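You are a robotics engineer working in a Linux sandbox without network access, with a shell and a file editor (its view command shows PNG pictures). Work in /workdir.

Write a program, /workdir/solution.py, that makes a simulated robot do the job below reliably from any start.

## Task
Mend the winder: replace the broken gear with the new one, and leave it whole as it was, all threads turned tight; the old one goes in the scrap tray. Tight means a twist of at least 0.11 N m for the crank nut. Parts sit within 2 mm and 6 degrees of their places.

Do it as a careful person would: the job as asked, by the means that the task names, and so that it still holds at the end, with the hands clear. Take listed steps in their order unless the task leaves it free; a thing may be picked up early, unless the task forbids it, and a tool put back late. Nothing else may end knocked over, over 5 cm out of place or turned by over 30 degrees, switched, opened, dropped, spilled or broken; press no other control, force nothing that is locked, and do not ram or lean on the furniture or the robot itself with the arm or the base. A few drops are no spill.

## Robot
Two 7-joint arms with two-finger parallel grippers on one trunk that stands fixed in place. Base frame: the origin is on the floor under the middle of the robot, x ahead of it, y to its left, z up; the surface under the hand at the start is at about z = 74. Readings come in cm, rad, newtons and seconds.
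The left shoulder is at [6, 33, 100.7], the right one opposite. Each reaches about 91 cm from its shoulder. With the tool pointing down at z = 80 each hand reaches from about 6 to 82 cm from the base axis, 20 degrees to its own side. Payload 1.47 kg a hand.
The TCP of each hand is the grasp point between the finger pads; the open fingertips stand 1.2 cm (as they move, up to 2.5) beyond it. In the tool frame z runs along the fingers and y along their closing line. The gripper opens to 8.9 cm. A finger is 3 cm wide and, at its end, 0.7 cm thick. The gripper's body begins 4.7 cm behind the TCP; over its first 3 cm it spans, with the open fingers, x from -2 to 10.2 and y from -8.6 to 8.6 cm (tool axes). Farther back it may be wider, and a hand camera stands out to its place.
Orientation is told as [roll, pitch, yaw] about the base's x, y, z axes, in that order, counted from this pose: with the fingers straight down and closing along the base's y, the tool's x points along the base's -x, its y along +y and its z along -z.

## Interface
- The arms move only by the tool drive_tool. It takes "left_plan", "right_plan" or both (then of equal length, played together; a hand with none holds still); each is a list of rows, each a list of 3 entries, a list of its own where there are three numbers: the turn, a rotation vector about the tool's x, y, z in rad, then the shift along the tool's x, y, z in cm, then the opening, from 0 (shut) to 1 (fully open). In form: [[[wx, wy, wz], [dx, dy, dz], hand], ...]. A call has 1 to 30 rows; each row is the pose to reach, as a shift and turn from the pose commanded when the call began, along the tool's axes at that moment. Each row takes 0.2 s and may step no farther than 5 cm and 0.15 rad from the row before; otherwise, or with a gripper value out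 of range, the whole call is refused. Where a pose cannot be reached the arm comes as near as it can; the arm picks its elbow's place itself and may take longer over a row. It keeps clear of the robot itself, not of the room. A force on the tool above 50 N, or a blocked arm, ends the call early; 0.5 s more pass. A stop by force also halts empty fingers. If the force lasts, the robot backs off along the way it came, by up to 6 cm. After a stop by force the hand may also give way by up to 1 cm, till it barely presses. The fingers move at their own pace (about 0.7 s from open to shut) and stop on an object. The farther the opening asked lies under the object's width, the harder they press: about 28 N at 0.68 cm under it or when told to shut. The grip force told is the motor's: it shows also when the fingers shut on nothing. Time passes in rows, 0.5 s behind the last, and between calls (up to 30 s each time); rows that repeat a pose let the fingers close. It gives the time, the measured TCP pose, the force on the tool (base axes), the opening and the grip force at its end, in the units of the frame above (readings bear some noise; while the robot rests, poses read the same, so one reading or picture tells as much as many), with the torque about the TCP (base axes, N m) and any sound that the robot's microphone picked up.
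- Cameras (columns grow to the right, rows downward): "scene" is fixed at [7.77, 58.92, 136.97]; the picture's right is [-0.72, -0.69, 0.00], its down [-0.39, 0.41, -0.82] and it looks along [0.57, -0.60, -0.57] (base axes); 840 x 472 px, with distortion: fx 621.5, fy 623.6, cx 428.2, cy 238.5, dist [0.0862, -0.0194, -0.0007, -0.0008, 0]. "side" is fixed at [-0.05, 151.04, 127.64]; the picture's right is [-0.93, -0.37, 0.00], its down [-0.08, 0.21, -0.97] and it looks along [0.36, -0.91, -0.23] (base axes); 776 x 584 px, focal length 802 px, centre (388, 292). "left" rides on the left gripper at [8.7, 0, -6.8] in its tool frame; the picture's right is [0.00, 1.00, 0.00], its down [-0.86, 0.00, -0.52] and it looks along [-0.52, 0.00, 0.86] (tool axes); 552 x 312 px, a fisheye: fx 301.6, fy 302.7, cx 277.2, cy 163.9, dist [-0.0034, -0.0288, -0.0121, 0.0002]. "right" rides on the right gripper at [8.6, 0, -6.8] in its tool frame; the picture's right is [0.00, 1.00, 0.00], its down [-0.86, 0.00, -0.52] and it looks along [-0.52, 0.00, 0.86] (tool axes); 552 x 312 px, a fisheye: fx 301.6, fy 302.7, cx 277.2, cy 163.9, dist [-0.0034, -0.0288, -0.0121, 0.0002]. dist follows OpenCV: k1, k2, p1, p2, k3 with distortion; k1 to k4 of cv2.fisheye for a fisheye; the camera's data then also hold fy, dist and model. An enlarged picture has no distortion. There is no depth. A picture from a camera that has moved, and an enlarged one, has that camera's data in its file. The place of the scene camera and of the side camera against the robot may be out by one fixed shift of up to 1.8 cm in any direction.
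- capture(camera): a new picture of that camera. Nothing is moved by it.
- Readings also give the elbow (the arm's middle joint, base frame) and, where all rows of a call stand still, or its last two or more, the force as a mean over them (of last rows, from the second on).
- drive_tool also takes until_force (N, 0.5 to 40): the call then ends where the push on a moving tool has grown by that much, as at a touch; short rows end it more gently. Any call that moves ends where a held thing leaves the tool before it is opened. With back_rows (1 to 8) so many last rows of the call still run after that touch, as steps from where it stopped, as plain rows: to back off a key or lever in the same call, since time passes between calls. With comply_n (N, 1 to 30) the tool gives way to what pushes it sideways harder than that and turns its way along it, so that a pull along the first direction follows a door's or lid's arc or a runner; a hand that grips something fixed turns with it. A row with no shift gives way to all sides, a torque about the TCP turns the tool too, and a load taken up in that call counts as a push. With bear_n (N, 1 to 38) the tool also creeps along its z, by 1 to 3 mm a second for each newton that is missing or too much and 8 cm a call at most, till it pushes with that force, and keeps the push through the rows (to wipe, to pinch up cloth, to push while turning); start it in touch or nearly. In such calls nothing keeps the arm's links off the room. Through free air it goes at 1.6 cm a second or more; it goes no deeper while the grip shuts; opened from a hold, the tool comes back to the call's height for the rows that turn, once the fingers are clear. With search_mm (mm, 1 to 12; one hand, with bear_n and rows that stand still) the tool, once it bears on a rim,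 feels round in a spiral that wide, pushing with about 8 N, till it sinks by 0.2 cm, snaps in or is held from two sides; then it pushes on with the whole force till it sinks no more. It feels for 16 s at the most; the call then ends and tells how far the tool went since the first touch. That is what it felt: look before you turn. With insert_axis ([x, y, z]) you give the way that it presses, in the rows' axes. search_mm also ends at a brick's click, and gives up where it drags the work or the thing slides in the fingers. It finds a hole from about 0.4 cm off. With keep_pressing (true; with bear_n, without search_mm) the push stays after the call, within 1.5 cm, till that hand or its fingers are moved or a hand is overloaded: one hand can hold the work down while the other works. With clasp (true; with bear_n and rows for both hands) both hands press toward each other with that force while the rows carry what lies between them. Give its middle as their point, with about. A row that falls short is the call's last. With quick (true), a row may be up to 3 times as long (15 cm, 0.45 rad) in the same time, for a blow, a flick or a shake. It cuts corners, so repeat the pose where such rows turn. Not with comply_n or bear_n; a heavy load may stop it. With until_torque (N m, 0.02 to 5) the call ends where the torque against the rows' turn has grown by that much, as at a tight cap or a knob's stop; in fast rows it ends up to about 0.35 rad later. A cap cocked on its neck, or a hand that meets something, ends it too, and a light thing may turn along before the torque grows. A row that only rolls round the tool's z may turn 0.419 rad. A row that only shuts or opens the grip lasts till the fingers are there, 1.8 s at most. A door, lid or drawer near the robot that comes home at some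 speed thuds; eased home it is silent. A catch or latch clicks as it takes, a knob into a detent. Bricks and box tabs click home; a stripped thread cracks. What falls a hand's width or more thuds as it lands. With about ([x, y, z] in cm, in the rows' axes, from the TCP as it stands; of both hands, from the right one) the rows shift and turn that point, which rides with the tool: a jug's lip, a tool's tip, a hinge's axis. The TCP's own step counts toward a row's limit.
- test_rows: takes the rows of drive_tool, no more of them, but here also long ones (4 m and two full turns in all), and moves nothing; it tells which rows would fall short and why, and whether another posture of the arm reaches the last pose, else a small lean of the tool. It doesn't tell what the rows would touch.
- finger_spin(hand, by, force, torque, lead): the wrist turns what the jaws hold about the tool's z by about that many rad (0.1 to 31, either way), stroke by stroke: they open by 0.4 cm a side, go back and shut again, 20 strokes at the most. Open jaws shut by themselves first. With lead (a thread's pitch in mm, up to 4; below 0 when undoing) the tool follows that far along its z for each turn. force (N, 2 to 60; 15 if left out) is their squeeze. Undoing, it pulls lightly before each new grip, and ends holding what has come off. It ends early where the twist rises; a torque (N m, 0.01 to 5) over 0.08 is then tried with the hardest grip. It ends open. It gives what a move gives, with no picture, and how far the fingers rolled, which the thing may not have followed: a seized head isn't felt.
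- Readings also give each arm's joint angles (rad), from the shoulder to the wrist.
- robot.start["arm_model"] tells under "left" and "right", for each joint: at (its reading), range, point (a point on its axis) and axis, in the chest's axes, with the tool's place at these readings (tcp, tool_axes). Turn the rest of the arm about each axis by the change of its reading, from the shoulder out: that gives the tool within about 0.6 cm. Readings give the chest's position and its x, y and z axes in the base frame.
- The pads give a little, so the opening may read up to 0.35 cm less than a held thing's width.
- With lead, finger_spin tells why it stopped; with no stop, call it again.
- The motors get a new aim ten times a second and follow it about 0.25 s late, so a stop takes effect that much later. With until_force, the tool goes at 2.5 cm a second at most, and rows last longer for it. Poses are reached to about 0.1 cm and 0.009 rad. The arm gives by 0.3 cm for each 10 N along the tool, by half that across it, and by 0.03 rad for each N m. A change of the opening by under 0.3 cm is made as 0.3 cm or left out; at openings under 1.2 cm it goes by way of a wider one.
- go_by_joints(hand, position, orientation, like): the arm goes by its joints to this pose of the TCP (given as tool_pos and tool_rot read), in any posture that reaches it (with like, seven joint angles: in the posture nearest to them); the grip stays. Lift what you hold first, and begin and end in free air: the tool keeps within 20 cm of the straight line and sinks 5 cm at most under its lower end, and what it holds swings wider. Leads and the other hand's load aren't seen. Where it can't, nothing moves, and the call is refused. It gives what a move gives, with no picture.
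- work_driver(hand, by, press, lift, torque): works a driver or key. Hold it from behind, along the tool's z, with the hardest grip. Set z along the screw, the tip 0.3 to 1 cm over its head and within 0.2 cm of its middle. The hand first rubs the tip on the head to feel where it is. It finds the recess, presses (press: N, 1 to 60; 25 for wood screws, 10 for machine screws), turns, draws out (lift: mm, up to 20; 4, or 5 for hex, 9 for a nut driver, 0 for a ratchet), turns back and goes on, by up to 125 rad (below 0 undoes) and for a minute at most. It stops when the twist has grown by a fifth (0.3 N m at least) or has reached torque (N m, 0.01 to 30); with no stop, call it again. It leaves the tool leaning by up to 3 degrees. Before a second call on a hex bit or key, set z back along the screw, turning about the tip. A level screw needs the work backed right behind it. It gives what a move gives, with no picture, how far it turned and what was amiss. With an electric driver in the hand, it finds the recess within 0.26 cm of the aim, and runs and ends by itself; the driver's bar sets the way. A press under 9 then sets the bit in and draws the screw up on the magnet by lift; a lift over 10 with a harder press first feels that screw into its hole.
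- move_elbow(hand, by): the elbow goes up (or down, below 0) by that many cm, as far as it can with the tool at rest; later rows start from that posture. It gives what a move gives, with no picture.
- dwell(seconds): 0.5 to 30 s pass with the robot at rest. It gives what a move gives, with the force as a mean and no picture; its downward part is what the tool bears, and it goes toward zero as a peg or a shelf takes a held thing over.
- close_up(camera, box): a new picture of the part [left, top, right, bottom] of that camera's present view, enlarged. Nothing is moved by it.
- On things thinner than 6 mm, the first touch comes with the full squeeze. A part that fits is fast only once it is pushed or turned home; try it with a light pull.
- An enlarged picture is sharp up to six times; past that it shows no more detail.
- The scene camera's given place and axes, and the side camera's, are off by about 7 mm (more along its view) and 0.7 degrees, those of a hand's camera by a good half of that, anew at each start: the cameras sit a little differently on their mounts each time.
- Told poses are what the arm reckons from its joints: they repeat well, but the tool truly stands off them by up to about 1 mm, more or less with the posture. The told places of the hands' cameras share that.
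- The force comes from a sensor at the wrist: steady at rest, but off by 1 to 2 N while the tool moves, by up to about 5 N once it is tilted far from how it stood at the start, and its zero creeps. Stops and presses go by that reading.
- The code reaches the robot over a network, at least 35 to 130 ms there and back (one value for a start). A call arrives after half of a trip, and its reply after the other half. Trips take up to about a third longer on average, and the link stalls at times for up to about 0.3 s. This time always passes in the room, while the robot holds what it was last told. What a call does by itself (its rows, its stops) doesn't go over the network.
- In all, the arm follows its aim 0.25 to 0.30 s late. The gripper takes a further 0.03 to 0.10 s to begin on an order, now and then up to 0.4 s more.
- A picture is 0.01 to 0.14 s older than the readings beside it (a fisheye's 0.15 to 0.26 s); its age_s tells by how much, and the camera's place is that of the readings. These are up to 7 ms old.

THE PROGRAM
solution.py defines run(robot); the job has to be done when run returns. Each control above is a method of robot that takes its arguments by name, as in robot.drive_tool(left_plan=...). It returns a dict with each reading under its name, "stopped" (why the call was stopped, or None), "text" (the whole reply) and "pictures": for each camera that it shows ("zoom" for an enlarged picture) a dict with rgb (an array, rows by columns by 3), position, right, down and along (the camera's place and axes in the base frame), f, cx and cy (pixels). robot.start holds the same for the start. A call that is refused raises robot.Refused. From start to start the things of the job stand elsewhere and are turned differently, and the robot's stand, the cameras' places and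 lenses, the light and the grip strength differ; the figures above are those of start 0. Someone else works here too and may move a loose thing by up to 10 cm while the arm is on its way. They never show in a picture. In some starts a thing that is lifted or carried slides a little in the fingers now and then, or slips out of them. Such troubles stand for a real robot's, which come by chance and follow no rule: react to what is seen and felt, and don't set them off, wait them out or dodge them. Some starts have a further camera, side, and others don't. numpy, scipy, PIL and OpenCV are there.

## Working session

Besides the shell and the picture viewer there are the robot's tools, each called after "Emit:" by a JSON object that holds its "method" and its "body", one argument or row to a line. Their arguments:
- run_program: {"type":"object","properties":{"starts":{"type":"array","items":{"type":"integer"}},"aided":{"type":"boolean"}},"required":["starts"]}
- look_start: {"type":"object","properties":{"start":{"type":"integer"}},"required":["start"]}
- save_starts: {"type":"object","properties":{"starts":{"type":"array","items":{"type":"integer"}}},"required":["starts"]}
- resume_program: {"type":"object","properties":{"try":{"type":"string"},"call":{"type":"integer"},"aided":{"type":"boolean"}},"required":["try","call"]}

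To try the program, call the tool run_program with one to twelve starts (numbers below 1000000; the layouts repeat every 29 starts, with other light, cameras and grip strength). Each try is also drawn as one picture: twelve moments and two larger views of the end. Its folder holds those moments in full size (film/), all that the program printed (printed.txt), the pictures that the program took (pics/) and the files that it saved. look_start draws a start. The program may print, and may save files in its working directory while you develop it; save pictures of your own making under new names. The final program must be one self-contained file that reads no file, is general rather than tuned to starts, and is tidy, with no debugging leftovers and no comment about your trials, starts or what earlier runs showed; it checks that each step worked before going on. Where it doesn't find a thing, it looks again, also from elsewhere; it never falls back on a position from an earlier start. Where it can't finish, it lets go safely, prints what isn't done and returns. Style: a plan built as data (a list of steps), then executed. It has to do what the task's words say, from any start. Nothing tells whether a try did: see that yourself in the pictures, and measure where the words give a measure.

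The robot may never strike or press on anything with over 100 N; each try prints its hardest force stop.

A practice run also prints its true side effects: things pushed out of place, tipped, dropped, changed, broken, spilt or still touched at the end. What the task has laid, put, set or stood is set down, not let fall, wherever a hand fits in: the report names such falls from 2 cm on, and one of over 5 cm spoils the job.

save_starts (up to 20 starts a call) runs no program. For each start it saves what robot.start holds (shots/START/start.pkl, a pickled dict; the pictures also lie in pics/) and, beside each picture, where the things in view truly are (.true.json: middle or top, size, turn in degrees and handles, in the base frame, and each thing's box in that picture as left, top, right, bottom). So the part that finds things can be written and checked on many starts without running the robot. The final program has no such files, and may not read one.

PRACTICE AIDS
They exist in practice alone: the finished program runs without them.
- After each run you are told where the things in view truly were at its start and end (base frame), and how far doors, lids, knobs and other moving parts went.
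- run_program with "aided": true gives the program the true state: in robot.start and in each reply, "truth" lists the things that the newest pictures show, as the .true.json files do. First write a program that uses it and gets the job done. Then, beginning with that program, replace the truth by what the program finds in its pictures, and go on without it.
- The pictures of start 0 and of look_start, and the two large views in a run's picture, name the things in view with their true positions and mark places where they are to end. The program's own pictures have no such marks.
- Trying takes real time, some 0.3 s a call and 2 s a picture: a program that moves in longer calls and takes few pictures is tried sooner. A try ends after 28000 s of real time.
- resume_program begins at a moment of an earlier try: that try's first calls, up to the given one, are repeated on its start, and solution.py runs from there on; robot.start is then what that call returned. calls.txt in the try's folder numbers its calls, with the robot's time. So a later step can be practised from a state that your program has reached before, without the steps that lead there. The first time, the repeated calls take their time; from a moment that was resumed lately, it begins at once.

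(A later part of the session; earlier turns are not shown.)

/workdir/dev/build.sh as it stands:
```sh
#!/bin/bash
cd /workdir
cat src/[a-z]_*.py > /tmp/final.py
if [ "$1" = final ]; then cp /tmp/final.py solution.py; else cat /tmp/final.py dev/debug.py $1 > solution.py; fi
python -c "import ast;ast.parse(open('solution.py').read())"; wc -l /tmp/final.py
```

```bash
cd /workdir && cat src/f_job.py
```

```text
# ------------------------------------------------------------------ looking

NEAR, FAR = 17.5, 30.0


class Lookout:
    """Moves the hands about over the bench, and finds things with their cameras."""

    def __init__(self, robot):
        self.hands = [Hand(robot, "left"), Hand(robot, "right")]
        self.bench = Bench()
        self.active = None

    def withdraw(self, hand):
        side = math.copysign(12, hand.shoulder[1])
        poses = [placed(*(hand.shoulder + (38, side, -3)), yaw) @ DOWN for yaw in np.arange(0, TURN, TURN / 12)]
        goal = min(filter(hand.reaches, poses), key=lambda pose: abs(hand.yaw_to(pose)))
        if distance(hand.aim, goal) > 2:
            hand.follow(self.bench.terrain(hand.held).route(hand, goal))

    def travel(self, hand, goal):
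        """Takes the hand to goal over everything, once the other hand is out of the way."""
        if self.active is not hand:
            self.withdraw(self.hands[hand is self.hands[0]])
            self.active = hand
        terrain = self.bench.terrain(hand.held)
        if hand.cramped and not hand.held:
            hand.follow(terrain.route(hand, hand.drawn_in(terrain.above(hand.aim, hand.hull(), gap=12))))
            hand.repose()
        hand.follow(terrain.route(hand, goal) + [goal])

    def viewpoint(self, point, span, earlier=(), hands=None, pitch=0.0):
        """The handiest hand and pose to see a point from that far, and from another side than earlier."""
        terrain, ways, options = self.bench.terrain(), [unit(point - view.eye) for view in earlier], []
        for hand in hands or self.hands:
            outwards = unit(np.cross(point - hand.shoulder, UP))
            for lean in (0, 0.3, 0.55):
                for yaw in yaw_and_lean(hand.aim)[0] + np.arange(0, TURN, TURN / 24):
                    tool = pose_of(rotation(outwards * lean)) @ placed(yaw=yaw) @ leaning(pitch)
                    camera = tool @ hand.camera
                    tool[:3, 3] = point - camera[:3, 2] * span - camera[:3, 3]
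                    alike = sum(max(0, 0.6 - np.linalg.norm(way - camera[:3, 2])) for way in ways)
                    options.append((5 * lean + 0.4 * abs(hand.yaw_to(tool)) + 20 * alike
                                    + 2 * (hand is not (self.active or self.hands[0])), hand, tool))
        for _, hand, tool in sorted(options, key=lambda option: option[0]):
            clear = terrain.above(tool, hand.hull(), gap=2.0)
            if distance(clear, tool) < 4 and hand.reaches(clear):
                return hand, clear
        raise Trouble("no hand can look there")

    def face(self, point, span, earlier=(), hands=None, pitch=0.0):
        """Brings a hand's camera before a point, as nearly as the arm can; gives that hand."""
        hand, tool = self.viewpoint(point, span, earlier, hands, pitch)
        with contextlib.suppress(OutOfReach):
            self.travel(hand, tool)
        return hand

    def look_at(self, body, earlier=(), hands=None, pitch=0.0):
        corners = body.edges(body.middle() + 30 * UP)[0]
        span = NEAR + 0.35 * np.ptp(corners, axis=0).max() + 12 * abs(pitch)
        return self.face(body.middle(), span, earlier, hands, pitch).picture(corners)

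    def calibrate(self, hand, part):
        """Finds how the camera sits on the hand: only at its true place do all sides show the part alike."""
        hand.open_to(WIDEST)
        views, copies = [], []
        for pitch in (0, 0, 0, 0.35):
            views.append(self.look_at(part, views, [hand], pitch))
            copies.append(self.best_fit(part, views[-1:], True))
            if copies[-1].score > 0.4:
                part.move_to(copies[-1].pose)
        good = [(view, copy) for view, copy in zip(views, copies) if copy.score > 0.4]
        if len(good) < 3:
            return False
        rows = np.vstack([np.hstack([np.eye(3), -view.told[:3, :3]]) for view, _ in good] + [0.1 * np.eye(6)[3:]])
        places = np.concatenate([copy.pose[:3, 3] for _, copy in good] + [np.zeros(3)])
        place, shift = np.linalg.lstsq(rows, places, rcond=None)[0].reshape(2, 3)
        hand.mount[:] = placed(*shift)
        start = pose_of(part.pose[:3, :3], place)
        best = part.attempt(start, LOOSE) if part.grip else part.attempt(levelled(start), LEVEL)
        fit(best, views, self.bench.others(part), mount=hand.mount)
        rest = self.bench.resting(part, best.pose)
        if distance(rest, best.pose) < 0.45 and tilt_of(best.pose) < 0.04:
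            hand.mount[:3, 3] += twist(rest, best.pose)[:3] @ views[0].told[:3, :3]
            best = fit(part.attempt(rest, RESTING), views, self.bench.others(part), mount=hand.mount)
        hand.calibrated = best.score > 0.45
        if hand.calibrated:
            part.move_to(best.pose)
        else:
            hand.mount[:] = np.eye(4)
        return hand.calibrated

    def best_fit(self, part, views, thorough):
        """A copy of the part that fits the pictures best, at or (if thorough) near its present pose."""
        others = self.bench.others(part)

        def fitted(poses, sigma, reach=0.35):
            return best_of(fit(part.attempt(pose, sigma), views, others, reach) for pose in poses)

        starts = [part.pose] + [pose for _, pose in (search(part, views, 2.5, part.period, 3) if thorough else [])]
        if part.grip and self.bench.off_seat(part)[0] < 2 and tilt_of(part.pose) < 0.35:
            seat = self.bench.base.pose @ part.seat
            starts.append(seat @ placed(yaw=yaw_of(inverse(seat) @ part.pose)))
        freedom = LOOSE if part.grip or not self.active.calibrated else RESTING
        best = best_of(fitted(starts, freedom, reach) for reach in ([0.35] if part.teeth else [0.25, 0.9]))
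        if part.teeth and thorough:
            best = fitted([best.pose @ placed(yaw=k * TURN / part.teeth) for k in range(part.teeth // 4)], LOOSE)
        rest = self.bench.resting(part, best.pose)
        if distance(rest, best.pose) < 1.2 and tilt_of(best.pose) < 0.35:
            flat = fitted([rest], RESTING)
            alike = np.linalg.norm(twist(flat.pose, best.pose) * (1, 1, 1, 7, 7, 7)) < 0.4
            best = flat if flat.score > best.score - (0.15 if alike else 0.05) else best
        return best

    def inspect(self, part):
        """Looks closely at where the part should be; True if it is there."""
        views = [self.look_at(part)]
        best = self.best_fit(part, views, not self.active.calibrated)
        if not self.active.calibrated:
            if best.score < 0.35:
                return False
            part.move_to(best.pose)
            return self.calibrate(self.active, part)
        if best.score < 0.55 or tilt_of(best.pose) > 0.02:
            views.append(self.look_at(part, views, [self.active]))
            best = self.best_fit(part, views, True)
        if best.score > 0.45:
            part.move_to(best.pose)
        return best.score > 0.45

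    def rough_poses(self, part, view, centre, span):
        """Poses in any attitude within span of centre that suit the picture's hues and edges, the best first."""
        bench, found = self.bench, []
        terrain, table, ticks = bench.terrain(part), bench.board.pose[2, 3], np.arange(-span, span + 0.1, 0.5)
        for lift, attitude in itertools.product((0, 2, 4) if part.grip else (0,), part.attitudes):
            guess = Body(BLURRED_GEAR, attitude) if part.teeth else part.trial(attitude)
            height = table + 0.8 + lift - guess.corners()[:, 2].min()
            guess.move_to(placed(*(centre - guess.middle())[:2], height) @ attitude)
            middle, size = guess.middle(), np.ptp(guess.corners(), axis=0).max()
            grid = middle + np.dstack([*np.meshgrid(ticks, ticks), np.zeros((len(ticks),) * 2)])
            likely = ((view.share(part.hue, grid[:, :, None] + at_height(circle(0.2 * size, corners=12), 0)) > 0.3)
                      & (terrain.height(grid, size / 2) > table + lift - 0.5) & bench.on_table(grid))
            if likely.any():
                low, high = grid[likely].min(axis=0), grid[likely].max(axis=0)
                guess.move_to(placed(*((low + high) / 2 - middle)) @ guess.pose)
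                period = TURN if tilt_of(attitude) % math.pi else 0 if part.teeth else part.period
                found += search(guess, [view], (high - low).max() / 2 + 0.5, period, 2, lambda cells: (
                    view.sample(likely.astype(np.float32), (cells - grid[0, 0, :2]) / 0.5) > 0), 1.8)
        seat = raised(bench.base.pose @ part.seat, 0.3)
        if part.grip and np.abs(seat[:2, 3] - centre[:2]).max() < span + 4:
            found.append((1, placed(*seat[:3, 3], yaw_of(part.pose))))
        return [pose for merit, pose in sorted(found, key=lambda entry: -entry[0])[:60] if merit > 0.2]

    def sightings(self, part, views, centre, span):
        """Copies of the part that fit the pictures in any attitude within span of centre, the best first."""
        bench, others = self.bench, self.bench.others(part)

        def plausible(pose):
            cores = apply(pose, part.shape.cores)
            shown = [(view, cores[view.shows(cores, others)]) for view in views]
            edge_on = all(abs(unit(view.eye - cores.mean(axis=0)) @ pose[:3, 2]) < part.glance for view in views)
            return (not edge_on and bench.has_room(part, pose)
                    and min([view.share(part.hue, points) for view, points in shown if len(points) > 5] or [0]) > 0.3)

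        def fitted(pose, views):
            if not part.teeth:
                return fit(part.attempt(pose, TUMBLED), views, others, 0.6)
            pose = fit(Body(BLURRED_GEAR, pose, (*TUMBLED[:5], 1e-4), pose[:3, :3]), views, others, 0.6).pose
            phases = [pose @ placed(yaw=k * TURN / part.teeth / 3) for k in range(3)]
            return best_of(fit(part.attempt(phase, TUMBLED), views, others) for phase in phases)

        copies = [fitted(pose, [view]) for view in views
                  for pose in itertools.islice(filter(plausible, self.rough_poses(part, view, centre, span)), 14)]
        if len(views) > 1:
            copies = [fit(part.attempt(copy.pose, TUMBLED), views, others, 0.9) for copy in copies if copy.score > 0.35]
        return sorted((copy for copy in copies if plausible(copy.pose)), key=lambda copy: -copy.evidence)

    def look_over(self, point, span, width, earlier=(), hands=None):
        """A picture of a square of that width about a point."""
        hand = self.face(point, span, earlier, hands)
        hand.open_to(WIDEST)
        return hand.picture(point + at_height(square(width), 0))

    def examine(self, part):
        """Looks at the part from two sides to see how it lies; True if it is there."""
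        if not part.grip:
            part.move_to(self.bench.resting(part, part.pose))
            return self.inspect(part)
        if not (self.active.calibrated or self.calibrate(self.active, part)):
            return False
        views, middle, size = [], part.middle(), min(np.ptp(part.corners(), axis=0).max(), 10)
        for _ in range(2):
            views.append(self.look_over(middle, NEAR + 1 + 0.6 * size, 4 + 1.5 * size, views, [self.active]))
        copies = self.sightings(part, views, middle, 2 + 0.4 * size)
        if not copies or copies[0].score < 0.42:
            return False
        part.move_to(copies[0].pose)
        part.move_to(self.best_fit(part, views, bool(part.teeth)).pose)
        return True

    def hunt(self, part, hints=()):
        """Looks for the part where it was last, at the hints, then tile by tile over the table, and all that twice."""
        last, board = part.pose.copy(), self.bench.board.pose
        here = np.append(part.middle()[:2], board[2, 3] + 2)
        tiles = apply(board, [(x, y, 2) for x in range(-36, 37, 18) for y in (8, -10, -28)])
        seen = collections.defaultdict(list)
        for tile in 2 * [here, here, *hints, *sorted(tiles, key=lambda tile: np.linalg.norm(tile - here))]:
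            part.found, views, tried = False, seen[tuple(tile)], []
            with contextlib.suppress(Trouble):
                views.append(self.look_over(tile, FAR - 2, 22, views[-2:]))
                for copy in self.sightings(part, views[-1:], tile, 10):
                    new = len(tried) < 2 and all(np.linalg.norm(copy.middle() - place) > 4 for place in tried)
                    if new and copy.score > 0.38 and copy.evidence > 25:
                        tried.append(copy.middle())
                        part.move_to(copy.pose)
                        part.found = True
                        if self.examine(part):
                            return
        part.move_to(last)
        raise Failure(f"the {part.name} is nowhere to be seen")

    def locate(self, part):
        """Finds the part: where it was, or else anywhere on the table."""
        if not (part.found and self.inspect(part)):
            self.hunt(part)
        part.sure = True

    def survey(self):
        """Finds the board, the winder, the tray and the new gear."""
        bench, board = self.bench, self.bench.board
        views = [hand.first_view for hand in self.hands]
        for centre in [(58, 15, TABLE), (58, -15, TABLE), None]:
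            pose = search(board, views, 28, TURN / 2, 1, lambda grid: np.max(
                [view.darkness(grid, TABLE, 20) for view in views], axis=0) > 0.2)[0][1]
            found = board.trial(pose @ placed(yaw=TURN / 2 * (pose[0, 1] < 0)), board.sigma)
            fit(found, views, reach=1.5)
            if found.score > 0.15:
                break
            if centre is None:
                raise Failure("the board is nowhere to be seen")
            views.append(self.face(np.array(centre), FAR + 8).picture())
        board.move_to(found.pose)
        for part in (bench.base, bench.tray):
            part.move_to(raised(board.pose, 0.8))
            part.move_to(bench.resting(part, search(part, views, 35, part.period, 1, bench.on_table)[0][1]))
            part.found = True
        self.locate(bench.base)
        board.move_to(placed(*board.pose[:2, 3], bench.base.pose[2, 3] - 0.8, yaw_of(board.pose)))
        self.locate(bench.tray)
        gear, taken = bench.parts["new gear"], bench.terrain()
        guesses = search(Body(BLURRED_GEAR, raised(board.pose, 0.8)), views, 40, 0, 4, lambda grid: (
            bench.on_board(grid, -5) & (taken.height(grid, 2.0) < board.pose[2, 3] + 1)))
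        gear.move_to(guesses[0][1])
        self.hunt(gear, [pose[:3, 3] + UP for _, pose in guesses[1:]])
        gear.sure = True


# ------------------------------------------------------------------ mending

ATTEMPTS = 20
ROOMS = (0, -0.4)  # cm between the fingers and the coarse terrain: as a rule, and at a pinch
SKEWS = (0, 0.3, -0.3, 0.6, -0.6)  # rad that closing fingers may have to swing a toppled part round
SQUEEZE = 0.75  # cm that the opening is asked under a part's width
TIGHT = 0.2  # N m
PLAY = 0.23  # rad that the cone turns either way from the middle of its play before the crank follows
< truncated lines 268-434 >
...y(
                        all(self.admits(other, goal @ placed(yaw=off) @ grasp, part, terrain, 0) for off in (-0.1, 0.1))
                        for other, grasp in fitting or itertools.product([hand], upright)):
                    return self.lay(hand, goal)
        raise Trouble(f"there is no room for the {part.name}")

    def line_up(self, hand):
        """Holds the part just above its guides; gives its seat."""
        part, bench = hand.held, self.bench
        clear = part.entry - part.seat[2, 3] + 0.8
        seats = [seat for seat in bench.seats(part) if hand.reaches(seat @ inverse(hand.grasp))]
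        if not seats:
            raise Trouble(f"the {part.name} lies badly in the fingers")
        seat = min(seats, key=lambda seat: abs(hand.yaw_to(seat @ inverse(hand.grasp))))
        self.carry(hand, raised(seat, clear))
        for _ in range(3):
            self.see_held(hand, bench.base)
            if tilt_of(part.pose) > 0.3:
                raise Trouble(f"the {part.name} has swung in the fingers")
            seat = min(bench.seats(part), key=lambda other: abs(yaw_of(inverse(seat) @ other)))
            error = inverse(raised(seat, clear)) @ part.pose
            if np.linalg.norm(error[:3, 3]) < 0.25 and np.linalg.norm(rotation_vector(error[:3, :3])) < 0.03:
                break
            hand.bring(raised(seat, clear), 0.5)
            hand.drive([hand.aim])
        hand.bring(raised(seat, clear - 0.5), 0.2, until_force=3)
        return seat

    def insert(self, hand):
        """Slides the held part down its guides onto its seat. The turn of a round part's socket is found by trying."""
        part = hand.held
        for next_turn in (1, -2, 1):
            self.line_up(hand)
            for by_feel in (False, True, True):
                if by_feel:
                    hand.feel_in()
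                hand.glide(raised(hand.aim, -0.5 - self.bench.off_seat(part)[1]), 0.15, until_force=3)
                if self.bench.off_seat(part)[1] < 0.45:
                    break
            else:
                self.see_held(hand)
            if self.bench.off_seat(part)[1] < 0.45:
                return self.release(hand, part)
            self.lift(hand, part)
            if not part.period:
                hand.grasp = hand.grasp @ placed(yaw=next_turn * TURN / 12)
        raise Trouble(f"the {part.name} does not go home")

    def review(self, part):
        """Makes sure of where the part is, and of whether it sits on the winder."""
        bench = self.bench
        if not bench.base.sure:
            self.locate(bench.base)
        if part.sure:
            return
        bench.unmount(part)
        if part.found and part.grip and bench.off_seat(part)[0] < 2:
            views = [self.look_at(bench.base)]
            views.append(self.look_at(bench.base, views, [self.active]))
            base, best = self.best_fit(bench.base, views, False), self.best_fit(part, views, False)
            if min(base.score, best.score) > 0.45:
                bench.base.move_to(base.pose)
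                part.move_to(best.pose)
                part.sure = True
        if not part.sure:
            self.locate(part)
        if bench.is_seated(part):
            bench.mount(part)

    def tipping(self, hand, grasp, part):
        """The ways to hold a toppled part over the ground at z = 0 so that it comes to rest, at best upright."""
        hull, now = hand.hull(part.spread), tilt_of(part.pose)
        side = np.clip(now, TURN / 4, 1.85) if now < 2.2 else TURN / 4
        for lean in np.arange(-0.5, 1.25, 0.1):
            pose = leaning(lean) @ inverse(grasp.pose)
            tilt, foot = tilt_of(pose), apply(pose, part.shape.cloud)[:, 2].min()
            drop = max(0, foot + 0.1 - apply(leaning(lean), hull)[:, 2].min())
            rocking = min(tilt, abs(tilt - side), math.pi - tilt)
            if rocking < 0.3 and drop < 0.9:
                yield (20 * round(tilt / side) + 6 * rocking + 2 * drop + 0.5 * lean ** 2,
                       placed(*-part.trial(pose).middle()[:2], drop - foot) @ pose)

    def landing(self, hand, grasp, part, pose, spots, terrain):
        """Where to lay the part in that attitude: leaning outwards, and so that it can be tipped on from there."""
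        for spot, turn in itertools.product(spots, (0, 0.4, -0.4, 2.4, -2.4)):
            middle = part.trial(spot).middle()
            x, y, _ = hand.shoulder - middle
            goal = placed(*middle[:2], spot[2, 3], math.atan2(y, x) + turn) @ pose
            tool, (x, y, z) = goal @ grasp.pose, goal[:3, 2]
            onward = backed(placed(*middle[:2], spot[2, 3] + 0.8, math.atan2(-y, -x)) @ leaning(-0.4), 2.5)
            if ((abs(turn) < 1 or tool[2, 2] < -0.8) and terrain.clearance(apply(goal, part.shape.cloud), 2.0) > -0.05
                    and self.admits(hand, tool, part, terrain, 0)
                    and (z > 0.9 or (distance(goal, part.pose) > 6 and self.admits(hand, onward, part, terrain, 0)))):
                return goal

    def stand_up(self, part):
        """Tips a toppled part upright on a free spot, or at least onto its side, from where it then can be."""
        terrain, spots = self.bench.terrain(part), list(itertools.islice(self.bench.spots(part), 0, 300, 3))
        for room, skew in [(0.8, 0), *itertools.product(ROOMS, SKEWS)]:
            options = [(grasp.drawback + cost + (hand is not self.active), hand, grasp, pose)
                       for grasp, hand in itertools.product(part.pinch_grasps(skew), self.hands)
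                       if self.admits(hand, part.pose @ grasp.arrival, part, terrain, room)
                       for cost, pose in self.tipping(hand, grasp, part)]
            for _, hand, grasp, pose in sorted(options, key=lambda option: option[0]):
                goal = self.landing(hand, grasp, part, pose, spots, terrain)
                if goal is not None:
                    self.take(hand, part, grasp)
                    self.lay(hand, goal)
                    part.found = False
                    return
        raise Trouble(f"no hand can stand the {part.name} up")

    def is_aside(self, part):
        terrain = self.bench.terrain(part)
        return terrain.height(apply(part.pose, part.shape.cloud), 0.4).max() < self.bench.board.pose[2, 3] + 0.9

    def pick(self, part, goals):
        hand, grasp, goal = self.choose_grasp(part, goals)
        self.take(hand, part, grasp)
        return hand, goal

    def take_off(self, part):
        if self.is_aside(part):
            return True
        self.park(self.pick(part, [])[0])

    def scrap(self, part):
        bench = self.bench
        if not bench.tray.sure:
            self.locate(bench.tray)
        lies_flat = tilt_of(part.pose) < 0.06 and distance(part.pose, bench.resting(part, part.pose)) < 0.5
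        if self.laid and bench.in_tray(part) and lies_flat:
            return True
        middle = bench.tray.pose[:3, 3] + 0.4 * UP
        hand, goal = self.pick(part, [placed(*middle, yaw_of(part.pose) + k * TURN / 8) for k in range(8)])
        if goal is None:
            return self.park(hand)
        self.lay(hand, goal, bench.tray)
        self.laid = True

    def put_on(self, part):
        if part in self.bench.base.riders:
            return True
        hand, goal = self.pick(part, self.bench.seats(part))
        self.park(hand) if goal is None else self.insert(hand)

    def recentre(self, hand, nut):
        """Sets the open fingers level about the nut's axis, at their present height."""
        axis = self.bench.base.pose @ nut.seat
        hand.glide(placed(*axis[:2, 3], hand.pose[2, 3], yaw_and_lean(hand.aim)[0]) @ DOWN)

    def on_stud(self, nut):
        sideways, upwards, tilt = self.bench.off_seat(nut)
        return sideways < 0.3 and upwards < 0.85 and tilt < 0.2

    def straddle(self, nut):
        """Brings a hand's spread fingers about the nut on its stud; gives that hand."""
        hand, grasp, _ = self.choose_grasp(nut, [])
        self.approach(hand, nut, grasp)
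        self.recentre(hand, nut)
        return hand

    def unscrew(self, nut):
        if not self.on_stud(nut):
            return self.take_off(nut)
        hand = self.straddle(nut)
        grasp = inverse(hand.pose) @ nut.pose
        for _ in range(8):
            if "come off" in hand.spin(by=-2 * TURN, force=25, lead=-1.0)[0]:
                break
            self.recentre(hand, nut)
        else:
            raise Trouble("the nut does not come off")
        hand.width = nut.grip.width - SQUEEZE
        hand.hold(nut, grasp)
        self.lift(hand, nut)
        self.park(hand)

    def start_thread(self, hand, nut):
        """Sets the held nut on the stud's tip, with the tool's axis along the stud."""
        for _ in range(4):
            hand.bring(self.line_up(hand), 0.12, until_force=2.5)
            if not self.on_stud(nut):
                hand.feel_in()
            self.see_held(hand)
            if self.on_stud(nut):
                break
            self.lift(hand, nut)
        else:
            raise Trouble("the nut does not go onto the stud")
        hand.held = None
        if math.hypot(*hand.grasp[:2, 3]) > 0.2 or hand.grasp[2, 2] > -0.997:
            hand.open_to(nut.spread)
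            self.recentre(hand, nut)

    def screw(self, nut):
        if nut in self.bench.base.riders and self.tight:
            return True
        if self.on_stud(nut):
            hand = self.straddle(nut)
        else:
            hand, goal = self.pick(nut, self.bench.seats(nut))
            if goal is None:
                return self.park(hand)
            self.start_thread(hand, nut)
        nut.sure = False
        for _ in range(7):
            stop, rolled = hand.spin(by=2 * TURN, force=25, lead=1.0, torque=TIGHT)
            if hand.opening < nut.grip.width - 0.5:
                nut.found = False
                raise Trouble("the nut is gone from between the fingers")
            self.tight = "torque asked for" in stop and abs(rolled) < 0.6
            if self.tight:
                break
            self.recentre(hand, nut)
        nut.move_to(self.bench.seats(nut)[0])
        self.release(hand, nut)

    def study_wheels(self, _):
        """Finds how the two small wheels stand, which the new gear and the cone have to meet."""
        bench = self.bench
        views = [self.look_at(bench.base)]
        bench.base.move_to(self.best_fit(bench.base, views, False).pose)
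        for wheel in (bench.parts["idler"], bench.parts["pinion"]):
            copies = [wheel.attempt(wheel.pose @ placed(yaw=turn), (0.03, 0.03, 0.01, 0.001, 0.001, 0.2))
                      for turn in np.arange(0, wheel.period, 0.13)]
            for copy in copies:
                fit(copy, views, bench.others(wheel), 0.15)
            wheel.move_to(best_of(copies).pose)
        return True

    def turn_back(self, crank):
        """Turns the wheels by the cone till the crank points the way it did, and eases the cone back in its play."""
        bench, parts = self.bench, self.bench.parts
        cone, crank.sure = parts["cone"], False
        self.carry_out(Mender.put_on, "cone")
        self.review(crank)
        error = yaw_of(inverse(bench.base.pose) @ crank.pose)
        if abs(error) < 0.06:
            return True
        ratio = parts["new gear"].teeth / parts["pinion"].teeth
        turn, play = np.clip(-error * ratio, -0.8, 0.8), math.copysign(PLAY, -error)
        farthest = turn + (play if self.centred else play / 3)
        hand, grasp, _ = self.choose_grasp(cone, [cone.pose @ placed(yaw=farthest)])
        self.approach(hand, cone, grasp)
        hand.open_to(grasp.width - SQUEEZE)
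        for step in (farthest, -play):
            hand.glide(cone.pose @ placed(yaw=step) @ inverse(cone.pose) @ hand.aim)
        self.centred = True
        crank.move_to(crank.pose @ placed(yaw=turn / ratio))
        self.release(hand, cone)

    def set_down(self, hand):
        """Lowers the held part onto whatever is under it, and lets it go."""
        part = hand.held
        hand.glide(raised(hand.aim, self.bench.board.pose[2, 3] - 0.5 - part.corners()[:, 2].min()), 0.2, until_force=3)
        self.release(hand, part)
        part.found = False

    def recover(self, part):
        """Brings the working hand back to being empty and clear of the part."""
        hand, part.sure = self.active, False
        if part.toppled and not hand.held:
            part.found = False
        with contextlib.suppress(Trouble):
            if hand.held:
                self.see_held(hand)
                self.lift(hand, hand.held)
                self.park(hand)
        with contextlib.suppress(Trouble):
            if hand.held:
                self.set_down(hand)
        with contextlib.suppress(Trouble):
            hand.let_go(max(hand.width, part.spread))
            clear = self.bench.terrain().above(hand.aim, hand.hull(), least=0 if part.found else 6)
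            hand.glide(hand.drawn_in(clear), 1.0)

    def carry_out(self, action, name):
        """Repeats a step's action till a look shows that it is done."""
        part = self.bench.parts[name]
        for _ in range(ATTEMPTS):
            try:
                self.review(part)
                if part.toppled:
                    self.stand_up(part)
                elif action(self, part):
                    return
            except Trouble as trouble:
                print(f"{trouble}; looking again")
                self.recover(part)
        raise Failure(f"no attempt with the {name} worked")

    def finish(self):
        """Leaves the hands empty and away from the work."""
        for hand in self.hands:
            with contextlib.suppress(Trouble):
                if hand.held:
                    self.set_down(hand)
            with contextlib.suppress(Trouble):
                self.withdraw(hand)


PLAN = [
    ("take the cone off", Mender.take_off, "cone"),
    ("unscrew the crank nut", Mender.unscrew, "nut"),
    ("take the crank off", Mender.take_off, "crank"),
    ("take the guard off", Mender.take_off, "guard"),
    ("lay the broken gear in the scrap tray", Mender.scrap, "broken gear"),
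    ("see how the small wheels stand", Mender.study_wheels, "winder"),
    ("put the new gear on", Mender.put_on, "new gear"),
    ("put the guard on", Mender.put_on, "guard"),
    ("put the crank on", Mender.put_on, "crank"),
    ("screw the crank nut tight", Mender.screw, "nut"),
    ("put the cone on", Mender.put_on, "cone"),
    ("see that the crank points as it did", Mender.turn_back, "crank"),
]


def run(robot):
    mender, done = Mender(robot), 0
    try:
        mender.survey()
        for _, action, name in PLAN:
            mender.carry_out(action, name)
            done += 1
    except Exception as reason:
        print(f"Stopped: {reason}. Not done: {', '.join(text for text, _, _ in PLAN[done:])}.")
    mender.finish()
```

```bash
cd /workdir && dev/build.sh final && cmp solution.py /tmp/final.py && wc -l solution.py && grep -nE "open\(|pickle|truth|imwrite|debug|start [0-9]|trial[s ]|TODO" solution.py | head -20; cp solution.py bak/solution_final2.py; cp -r src bak/src_final2; python -m pyflakes solution.py 2>&1 | head; sed -n 1,40p solution.py; grep -n "print(" solution.py
```

```text
1864 /tmp/final.py
1864 solution.py
python3.13: No module named pyflakes
"""Mends the winder: takes it apart, scraps the broken gear, fits the new one and puts it together again.

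Things are found by fitting models of their edges to the pictures of the hands' cameras. PLAN, at the end,
lists the steps; each is repeated till a new look shows that it is done.
"""
import collections
import contextlib
import functools
import itertools
import math

import cv2
import numpy as np
from numpy.linalg import inv as inverse
from scipy import fft
from scipy.spatial import ConvexHull
from scipy.spatial.transform import Rotation

TURN = 2 * math.pi
UP = np.array([0.0, 0.0, 1.0])


# ------------------------------------------------------------------ poses (4 x 4, cm)

def pose_of(axes=np.eye(3), position=(0, 0, 0)):
    pose = np.eye(4)
    pose[:3, :3], pose[:3, 3] = axes, position
    return pose


def rotation(vector):
    return Rotation.from_rotvec(np.array(vector, float)).as_matrix()


def rotation_vector(axes):
    return Rotation.from_matrix(axes).as_rotvec()


def placed(x=0.0, y=0.0, z=0.0, yaw=0.0):
    return pose_of(rotation(UP * yaw), (x, y, z))
1825:                print(f"{trouble}; looking again")
1863:        print(f"Stopped: {reason}. Not done: {', '.join(text for text, _, _ in PLAN[done:])}.")
```

Emit:
{"method": "run_program", "body": {
  "starts": [3035,3036,3037,3038,3039,3040,3041,3042,3043,3044,3045,3046]
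}}

```text
start 3035: the program ran to its end; ended at 844 s after 236 calls; force stops 0; side effects: none; picture: runs/073_start3035/film.png
truly, at the start (base frame, cm): winder base middle [59.3, 9.1, 80.1], turned -66.0 degrees; new gear middle [65.4, -22.1, 76.4], turned -40.0 degrees; gear guard middle [59.8, 8.1, 78.8], turned -66.0 degrees; winder crank middle [62.1, 3.0, 80.7], turned -66.0 degrees; winding cone middle [57.4, 13.4, 83.3], turned -66.0 degrees; crank nut middle [61.3, 4.6, 80.9], turned -66.0 degrees; broken gear middle [61.3, 4.6, 78.3], turned -66.0 degrees; scrap tray top [51.6, -15.1, 75.2], turned -4.0 degrees; scrap tray middle [51.6, -15.1, 75.8], turned -94.0 degrees; winder parts board middle [58.4, 5.7, 74.4], turned -94.0 degrees; winder leaflet middle [86.0, 9.6, 87.3], turned -86.0 degrees
truly, at the end (base frame, cm): winder base middle [59.3, 9.1, 80.1], turned -66.0 degrees; new gear middle [61.3, 4.6, 78.3], turned -66.0 degrees; gear guard middle [59.8, 8.1, 78.8], turned -66.0 degrees; winder crank middle [62.0, 3.0, 80.7], turned -66.0 degrees; winding cone middle [57.3, 13.4, 83.3], turned -66.0 degrees; crank nut middle [61.3, 4.6, 80.9], turned 172.0 degrees; broken gear middle [51.6, -15.0, 76.8], turned -66.0 degrees; scrap tray top [51.6, -15.1, 75.2], turned -4.0 degrees; lavender soap middle [57.0, 65.0, 75.0], turned -95.0 degrees; scrap tray middle [51.6, -15.1, 75.8], turned -94.0 degrees; cedar ring middle [58.0, 73.0, 74.8], turned 90.0 degrees; folded jumper middle [40.4, 80.5, 78.3], turned -89.0 degrees; folded jumper middle [41.0, 81.3, 75.8], turned -91.0 degrees

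start 3036: the program ran to its end; ended at 875 s after 240 calls; force stops 0; side effects: none; picture: runs/073_start3036/film.png
truly, at the start (base frame, cm): winder base middle [64.9, 11.8, 80.1], turned -85.0 degrees; new gear middle [75.9, -13.4, 76.4], turned 77.0 degrees; gear guard middle [65.0, 10.7, 78.8], turned -85.0 degrees; winder crank middle [65.5, 5.1, 80.7], turned -85.0 degrees; winding cone middle [64.4, 16.5, 83.3], turned -85.0 degrees; crank nut middle [65.3, 6.9, 80.9], turned -85.0 degrees; broken gear middle [65.3, 6.9, 78.3], turned -85.0 degrees; scrap tray top [61.4, -8.7, 75.2], turned -80.0 degrees; winder parts board middle [65.0, 14.3, 74.4], turned -91.0 degrees; scrap tray middle [61.4, -8.7, 75.8], turned -170.0 degrees; winder leaflet middle [91.5, 17.5, 87.3], turned -89.0 degrees
truly, at the end (base frame, cm): winder base middle [64.8, 11.7, 80.1], turned -85.0 degrees; new gear middle [65.1, 6.8, 78.3], turned 94.0 degrees; gear guard middle [64.9, 10.5, 78.8], turned -86.0 degrees; winder crank middle [65.3, 5.0, 80.7], turned -86.0 degrees; winding cone middle [64.4, 16.3, 83.3], turned -86.0 degrees; crank nut middle [65.1, 6.8, 80.9], turned -3.0 degrees; broken gear middle [61.2, -8.8, 76.8], turned -84.0 degrees; scrap tray top [61.4, -8.7, 75.2], turned -80.0 degrees; lavender soap middle [62.0, 70.0, 75.0], turned -95.0 degrees; winder parts board middle [65.0, 14.3, 74.4], turned -91.0 degrees; cedar ring middle [63.0, 78.0, 74.8], turned 90.0 degrees

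start 3037: the program ran to its end; ended at 899 s after 260 calls; force stops 0; side effects: none; picture: runs/073_start3037/film.png
truly, at the start (base frame, cm): winder base middle [63.0, 22.0, 80.1], turned -99.0 degrees; new gear middle [73.9, -17.7, 76.4], turned -13.0 degrees; gear guard middle [62.8, 20.9, 78.8], turned -99.0 degrees; winder crank middle [62.0, 15.4, 80.7], turned -99.0 degrees; winding cone middle [63.7, 26.7, 83.3], turned -99.0 degrees; crank nut middle [62.3, 17.2, 80.9], turned -99.0 degrees; broken gear middle [62.3, 17.2, 78.3], turned -99.0 degrees; scrap tray top [63.0, 0.3, 75.2], turned 86.0 degrees; scrap tray middle [63.0, 0.3, 75.8], turned -4.0 degrees; winder parts board middle [62.7, 12.6, 74.4], turned -90.0 degrees; lavender soap middle [62.0, 65.0, 75.0], turned -95.0 degrees
truly, at the end (base frame, cm): winder base middle [62.9, 22.0, 80.1], turned -99.0 degrees; new gear middle [62.2, 17.1, 78.3], turned -9.0 degrees; gear guard middle [62.8, 20.9, 78.8], turned -99.0 degrees; winder crank middle [61.9, 15.3, 80.7], turned -99.0 degrees; winding cone middle [63.7, 26.6, 83.3], turned -97.0 degrees; crank nut middle [62.2, 17.1, 80.9], turned -93.0 degrees; broken gear middle [63.0, 0.3, 76.8], turned -99.0 degrees; scrap tray top [63.0, 0.3, 75.2], turned 86.0 degrees; lavender soap middle [62.0, 65.0, 75.0], turned -95.0 degrees; folded jumper middle [45.4, 80.5, 78.3], turned -89.0 degrees; cedar ring middle [63.0, 73.0, 74.8], turned 90.0 degrees; folded jumper middle [46.0, 81.3, 75.8], turned -91.0 degrees; winder parts board middle [62.7, 12.6, 74.4], turned -90.0 degrees; woollens tray middle [43.5, 83.5, 75.1], turned -90.0 degrees

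start 3038: the program ran to its end; ended at 943 s after 281 calls; force stops 0; side effects: none; picture: runs/073_start3038/film.png
truly, at the start (base frame, cm): winder base middle [64.3, 9.9, 80.1], turned -103.0 degrees; new gear middle [68.6, -23.2, 76.4], turned 152.0 degrees; gear guard middle [64.1, 8.8, 78.8], turned -103.0 degrees; winder crank middle [62.8, 3.4, 80.7], turned -103.0 degrees; winding cone middle [65.4, 14.5, 83.3], turned -103.0 degrees; crank nut middle [63.2, 5.1, 80.9], turned -103.0 degrees; broken gear middle [63.2, 5.1, 78.3], turned -103.0 degrees; scrap tray top [55.0, -13.7, 75.2], turned -7.0 degrees; scrap tray middle [55.0, -13.7, 75.8], turned -97.0 degrees; winder parts board middle [62.9, 6.7, 74.4], turned -97.0 degrees
truly, at the end (base frame, cm): winder base middle [64.3, 9.9, 80.1], turned -103.0 degrees; new gear middle [63.2, 5.1, 78.3], turned 167.0 degrees; gear guard middle [64.1, 8.8, 78.8], turned -103.0 degrees; winder crank middle [62.8, 3.4, 80.7], turned -103.0 degrees; winding cone middle [65.4, 14.5, 83.3], turned -104.0 degrees; crank nut middle [63.2, 5.1, 80.9], turned -30.0 degrees; broken gear middle [55.0, -13.8, 76.8], turned -103.0 degrees; scrap tray top [55.0, -13.7, 75.2], turned -7.0 degrees; lavender soap middle [62.0, 60.0, 75.0], turned -95.0 degrees; folded jumper middle [45.4, 75.5, 78.3], turned -89.0 degrees; cedar ring middle [63.0, 68.0, 74.8], turned 90.0 degrees; folded jumper middle [46.0, 76.3, 75.8], turned -91.0 degrees; scrap tray middle [55.0, -13.7, 75.8], turned -97.0 degrees; woollens tray middle [43.5, 78.5, 75.1], turned -90.0 degrees
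the nut slipped out of the left hand; looking again
the nut slipped out of the left hand; looking again

start 3039: the program ran to its end; ended at 945 s after 264 calls; force stops 0; side effects: none; picture: runs/073_start3039/film.png
truly, at the start (base frame, cm): winder base middle [59.5, 20.6, 80.1], turned -80.0 degrees; new gear middle [67.4, -10.1, 76.4], turned 32.0 degrees; gear guard middle [59.7, 19.5, 78.8], turned -80.0 degrees; winder crank middle [60.6, 13.9, 80.7], turned -80.0 degrees; winding cone middle [58.7, 25.2, 83.3], turned -80.0 degrees; crank nut middle [60.3, 15.7, 80.9], turned -80.0 degrees; broken gear middle [60.3, 15.7, 78.3], turned -80.0 degrees; scrap tray top [48.6, -4.2, 75.2], turned -109.0 degrees; scrap tray middle [48.6, -4.2, 75.8], turned 161.0 degrees; lavender soap middle [57.0, 65.0, 75.0], turned -95.0 degrees; winder parts board middle [58.8, 9.1, 74.4], turned -92.0 degrees; cedar ring middle [58.0, 73.0, 74.8], turned 90.0 degrees; folded jumper middle [40.4, 80.5, 78.3], turned -89.0 degrees
truly, at the end (base frame, cm): winder base middle [59.6, 20.6, 80.1], turned -80.0 degrees; new gear middle [60.4, 15.7, 78.3], turned 10.0 degrees; gear guard middle [59.8, 19.5, 78.8], turned -80.0 degrees; winder crank middle [60.7, 13.9, 80.7], turned -80.0 degrees; winding cone middle [58.7, 25.2, 83.3], turned -172.0 degrees; crank nut middle [60.4, 15.7, 80.9], turned -74.0 degrees; broken gear middle [48.6, -4.2, 76.8], turned -80.0 degrees; scrap tray top [48.6, -4.2, 75.2], turned -109.0 degrees; lavender soap middle [57.0, 65.0, 75.0], turned -95.0 degrees; cedar ring middle [58.0, 73.0, 74.8], turned 90.0 degrees; folded jumper middle [40.4, 80.5, 78.3], turned -89.0 degrees; folded jumper middle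 [41.0, 81.3, 75.8], turned -91.0 degrees
the cone slipped out of the left hand; looking again

start 3040: the program ran to its end; ended at 841 s after 236 calls; force stops 0; side effects: none; picture: runs/073_start3040/film.png
truly, at the start (base frame, cm): winder base middle [55.9, 8.9, 80.1], turned -97.0 degrees; new gear middle [61.8, -19.7, 76.4], turned 36.0 degrees; gear guard middle [55.8, 7.7, 78.8], turned -97.0 degrees; winder crank middle [55.1, 2.2, 80.7], turned -97.0 degrees; winding cone middle [56.5, 13.5, 83.3], turned -97.0 degrees; crank nut middle [55.3, 4.0, 80.9], turned -97.0 degrees; broken gear middle [55.3, 4.0, 78.3], turned -97.0 degrees; scrap tray top [47.9, -11.5, 75.2], turned -95.0 degrees; scrap tray middle [47.9, -11.5, 75.8], turned 175.0 degrees; winder parts board middle [57.9, 0.3, 74.4], turned -89.0 degrees; lavender soap middle [57.0, 55.0, 75.0], turned -95.0 degrees
truly, at the end (base frame, cm): winder base middle [55.9, 8.9, 80.1], turned -98.0 degrees; new gear middle [55.2, 4.0, 78.3], turned -8.0 degrees; gear guard middle [55.7, 7.7, 78.8], turned -98.0 degrees; winder crank middle [55.0, 2.2, 80.7], turned -98.0 degrees; winding cone middle [56.5, 13.5, 83.3], turned -98.0 degrees; crank nut middle [55.2, 4.0, 80.9], turned -91.0 degrees; broken gear middle [47.9, -11.5, 76.8], turned -97.0 degrees; scrap tray top [48.0, -11.5, 75.2], turned -96.0 degrees; lavender soap middle [57.0, 55.0, 75.0], turned -95.0 degrees; folded jumper middle [40.4, 70.5, 78.3], turned -89.0 degrees; cedar ring middle [58.0, 63.0, 74.8], turned 90.0 degrees; folded jumper middle [41.0, 71.3, 75.8], turned -91.0 degrees; woollens tray middle [38.5, 73.5, 75.1], turned -90.0 degrees; scrap tray middle [48.0, -11.5, 75.8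], turned 174.0 degrees

start 3041: the program ran to its end; ended at 863 s after 251 calls; force stops 0; side effects: none; picture: runs/073_start3041/film.png
truly, at the start (base frame, cm): winder base middle [54.4, 1.0, 80.1], turned -75.0 degrees; new gear middle [69.8, -21.3, 76.4], turned -128.0 degrees; gear guard middle [54.6, -0.1, 78.8], turned -75.0 degrees; winder crank middle [56.1, -5.5, 80.7], turned -75.0 degrees; winding cone middle [53.2, 5.5, 83.3], turned -75.0 degrees; crank nut middle [55.6, -3.8, 80.9], turned -75.0 degrees; broken gear middle [55.6, -3.8, 78.3], turned -75.0 degrees; scrap tray top [54.0, -18.4, 75.2], turned 4.0 degrees; scrap tray middle [54.0, -18.4, 75.8], turned -86.0 degrees; winder parts board middle [58.0, 3.2, 74.4], turned -86.0 degrees
truly, at the end (base frame, cm): winder base middle [54.4, 1.0, 80.1], turned -75.0 degrees; new gear middle [55.6, -3.7, 78.3], turned -166.0 degrees; gear guard middle [54.7, 0.0, 78.8], turned -75.0 degrees; winder crank middle [56.1, -5.4, 80.7], turned -76.0 degrees; winding cone middle [53.2, 5.5, 83.3], turned -74.0 degrees; crank nut middle [55.6, -3.7, 80.9], turned -112.0 degrees; broken gear middle [54.2, -18.5, 76.8], turned -76.0 degrees; scrap tray top [54.0, -18.4, 75.2], turned 4.0 degrees; lavender soap middle [57.0, 65.0, 75.0], turned -95.0 degrees; scrap tray middle [54.0, -18.4, 75.8], turned -86.0 degrees; cedar ring middle [58.0, 73.0, 74.8], turned 90.0 degrees; folded jumper middle [40.4, 80.5, 78.3], turned -89.0 degrees; folded jumper middle [41.0, 81.3, 75.8], turned -91.0 degrees
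the right camera does not show the broken gear; looking again

start 3042: the program ran to its end; ended at 865 s after 250 calls; force stops 0; side effects: none; picture: runs/073_start3042/film.png
truly, at the start (base frame, cm): winder base middle [60.0, 21.3, 80.1], turned -86.0 degrees; new gear middle [70.9, -16.3, 76.3], turned 176.0 degrees; gear guard middle [60.0, 20.2, 78.8], turned -86.0 degrees; winder crank middle [60.5, 14.6, 80.7], turned -86.0 degrees; winding cone middle [59.6, 26.0, 83.3], turned -86.0 degrees; crank nut middle [60.3, 16.4, 80.9], turned -86.0 degrees; broken gear middle [60.3, 16.4, 78.3], turned -86.0 degrees; scrap tray top [65.7, 0.9, 75.2], turned 78.0 degrees; scrap tray middle [65.7, 0.9, 75.8], turned -12.0 degrees; winder parts board middle [59.1, 12.5, 74.4], turned -93.0 degrees
truly, at the end (base frame, cm): winder base middle [59.9, 21.3, 80.1], turned -86.0 degrees; new gear middle [60.2, 16.4, 78.3], turned -88.0 degrees; gear guard middle [60.0, 20.2, 78.8], turned -86.0 degrees; winder crank middle [60.3, 14.6, 80.7], turned -88.0 degrees; winding cone middle [59.5, 26.0, 83.3], turned -85.0 degrees; crank nut middle [60.2, 16.4, 80.9], turned 10.0 degrees; broken gear middle [65.7, 1.0, 76.8], turned -86.0 degrees; scrap tray top [65.7, 1.0, 75.2], turned 78.0 degrees; lavender soap middle [57.0, 70.0, 75.0], turned -95.0 degrees; cedar ring middle [58.0, 78.0, 74.8], turned 90.0 degrees; winder parts board middle [59.1, 12.5, 74.4], turned -93.0 degrees

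start 3043: the program ran to its end; ended at 941 s after 271 calls; force stops 0; side effects: none; picture: runs/073_start3043/film.png
truly, at the start (base frame, cm): winder base middle [72.1, 13.9, 80.1], turned -99.0 degrees; new gear middle [78.8, -11.1, 76.4], turned 92.0 degrees; gear guard middle [71.9, 12.8, 78.8], turned -99.0 degrees; winder crank middle [71.0, 7.2, 80.7], turned -99.0 degrees; winding cone middle [72.8, 18.5, 83.3], turned -99.0 degrees; crank nut middle [71.3, 9.0, 80.9], turned -99.0 degrees; broken gear middle [71.3, 9.0, 78.3], turned -99.0 degrees; scrap tray top [62.6, -6.2, 75.2], turned -1.0 degrees; scrap tray middle [62.6, -6.2, 75.8], turned -91.0 degrees; winder parts board middle [68.3, 14.9, 74.4], turned -91.0 degrees
truly, at the end (base frame, cm): winder base middle [72.0, 13.9, 80.1], turned -99.0 degrees; new gear middle [71.3, 9.0, 78.3], turned 79.0 degrees; gear guard middle [71.8, 12.8, 78.8], turned -99.0 degrees; winder crank middle [71.0, 7.3, 80.7], turned -101.0 degrees; winding cone middle [72.8, 18.5, 83.3], turned -99.0 degrees; crank nut middle [71.3, 9.0, 80.9], turned 72.0 degrees; broken gear middle [62.6, -6.2, 76.8], turned -99.0 degrees; scrap tray top [62.6, -6.2, 75.2], turned -1.0 degrees; lavender soap middle [67.0, 70.0, 75.0], turned -95.0 degrees
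the crank is not where it was; looking again

start 3044: the program ran to its end; ended at 907 s after 258 calls; force stops 0; side effects: none; picture: runs/073_start3044/film.png
truly, at the start (base frame, cm): winder base middle [58.6, 3.5, 80.1], turned -87.0 degrees; new gear middle [64.9, -16.4, 76.4], turned 70.0 degrees; gear guard middle [58.6, 2.4, 78.8], turned -87.0 degrees; winder crank middle [58.9, -3.2, 80.7], turned -87.0 degrees; winding cone middle [58.3, 8.2, 83.3], turned -87.0 degrees; crank nut middle [58.8, -1.4, 80.9], turned -87.0 degrees; broken gear middle [58.8, -1.4, 78.3], turned -87.0 degrees; scrap tray top [50.7, -14.1, 75.2], turned -7.0 degrees; scrap tray middle [50.7, -14.1, 75.8], turned -97.0 degrees; winder parts board middle [58.5, 6.3, 74.4], turned -97.0 degrees
truly, at the end (base frame, cm): winder base middle [58.6, 3.6, 80.1], turned -87.0 degrees; new gear middle [58.8, -1.3, 78.3], turned 3.0 degrees; gear guard middle [58.6, 2.5, 78.8], turned -87.0 degrees; winder crank middle [58.9, -3.2, 80.7], turned -87.0 degrees; winding cone middle [58.3, 8.2, 83.3], turned -86.0 degrees; crank nut middle [58.9, -1.4, 80.9], turned -124.0 degrees; broken gear middle [50.7, -14.1, 76.8], turned -86.0 degrees; scrap tray top [50.7, -14.1, 75.2], turned -7.0 degrees; lavender soap middle [57.0, 65.0, 75.0], turned -95.0 degrees; cedar ring middle [58.0, 73.0, 74.8], turned 90.0 degrees; scrap tray middle [50.7, -14.1, 75.8], turned -97.0 degrees; folded jumper middle [40.4, 80.5, 78.3], turned -89.0 degrees; folded jumper middle [41.0, 81.3, 75.8], turned -91.0 degrees
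the fingers did not close on the crank; looking again

start 3045: the program ran to its end; ended at 899 s after 242 calls; force stops 0; side effects: none; picture: runs/073_start3045/film.png
truly, at the start (base frame, cm): winder base middle [60.4, 18.5, 80.1], turned -119.0 degrees; new gear middle [64.1, -11.7, 76.4], turned -112.0 degrees; gear guard middle [59.8, 17.5, 78.8], turned -119.0 degrees; winder crank middle [57.0, 12.6, 80.7], turned -119.0 degrees; winding cone middle [62.6, 22.5, 83.3], turned -119.0 degrees; crank nut middle [57.9, 14.2, 80.9], turned -119.0 degrees; broken gear middle [57.9, 14.2, 78.3], turned -119.0 degrees; scrap tray top [52.2, -2.5, 75.2], turned -4.0 degrees; scrap tray middle [52.2, -2.5, 75.8], turned -94.0 degrees; winder parts board middle [58.9, 18.3, 74.4], turned -94.0 degrees
truly, at the end (base frame, cm): winder base middle [60.3, 18.5, 80.1], turned -120.0 degrees; new gear middle [57.8, 14.3, 78.3], turned -119.0 degrees; gear guard middle [59.7, 17.5, 78.8], turned -120.0 degrees; winder crank middle [56.9, 12.7, 80.7], turned -119.0 degrees; winding cone middle [62.6, 22.6, 83.3], turned -121.0 degrees; crank nut middle [57.8, 14.2, 80.9], turned -158.0 degrees; broken gear middle [52.0, -2.4, 76.8], turned -120.0 degrees; scrap tray top [52.2, -2.5, 75.2], turned -4.0 degrees; lavender soap middle [57.0, 70.0, 75.0], turned -95.0 degrees; winder parts board middle [58.9, 18.3, 74.4], turned -94.0 degrees; cedar ring middle [58.0, 78.0, 74.8], turned 90.0 degrees
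the new gear is not where it was; looking again

start 3046: the program ran to its end; ended at 912 s after 258 calls; force stops 0; side effects: none; picture: runs/073_start3046/film.png
truly, at the start (base frame, cm): winder base middle [63.8, 19.9, 80.1], turned -93.0 degrees; new gear middle [71.1, -14.5, 76.4], turned 44.0 degrees; gear guard middle [63.7, 18.8, 78.8], turned -93.0 degrees; winder crank middle [63.4, 13.2, 80.7], turned -93.0 degrees; winding cone middle [64.0, 24.6, 83.3], turned -93.0 degrees; crank nut middle [63.5, 15.0, 80.9], turned -93.0 degrees; broken gear middle [63.5, 15.0, 78.3], turned -93.0 degrees; scrap tray top [52.7, -1.8, 75.2], turned 9.0 degrees; scrap tray middle [52.7, -1.8, 75.8], turned -81.0 degrees; winder parts board middle [59.4, 18.7, 74.4], turned -90.0 degrees
truly, at the end (base frame, cm): winder base middle [63.7, 19.9, 80.1], turned -93.0 degrees; new gear middle [63.4, 15.0, 78.3], turned 86.0 degrees; gear guard middle [63.7, 18.8, 78.8], turned -94.0 degrees; winder crank middle [63.3, 13.2, 80.7], turned -94.0 degrees; winding cone middle [64.0, 24.6, 83.3], turned -93.0 degrees; crank nut middle [63.4, 15.0, 80.9], turned 109.0 degrees; broken gear middle [52.7, -1.8, 76.8], turned -93.0 degrees; scrap tray top [52.7, -1.8, 75.2], turned 9.0 degrees; lavender soap middle [57.0, 70.0, 75.0], turned -95.0 degrees; winder parts board middle [59.4, 18.7, 74.4], turned -90.0 degrees; cedar ring middle [58.0, 78.0, 74.8], turned 90.0 degrees
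```

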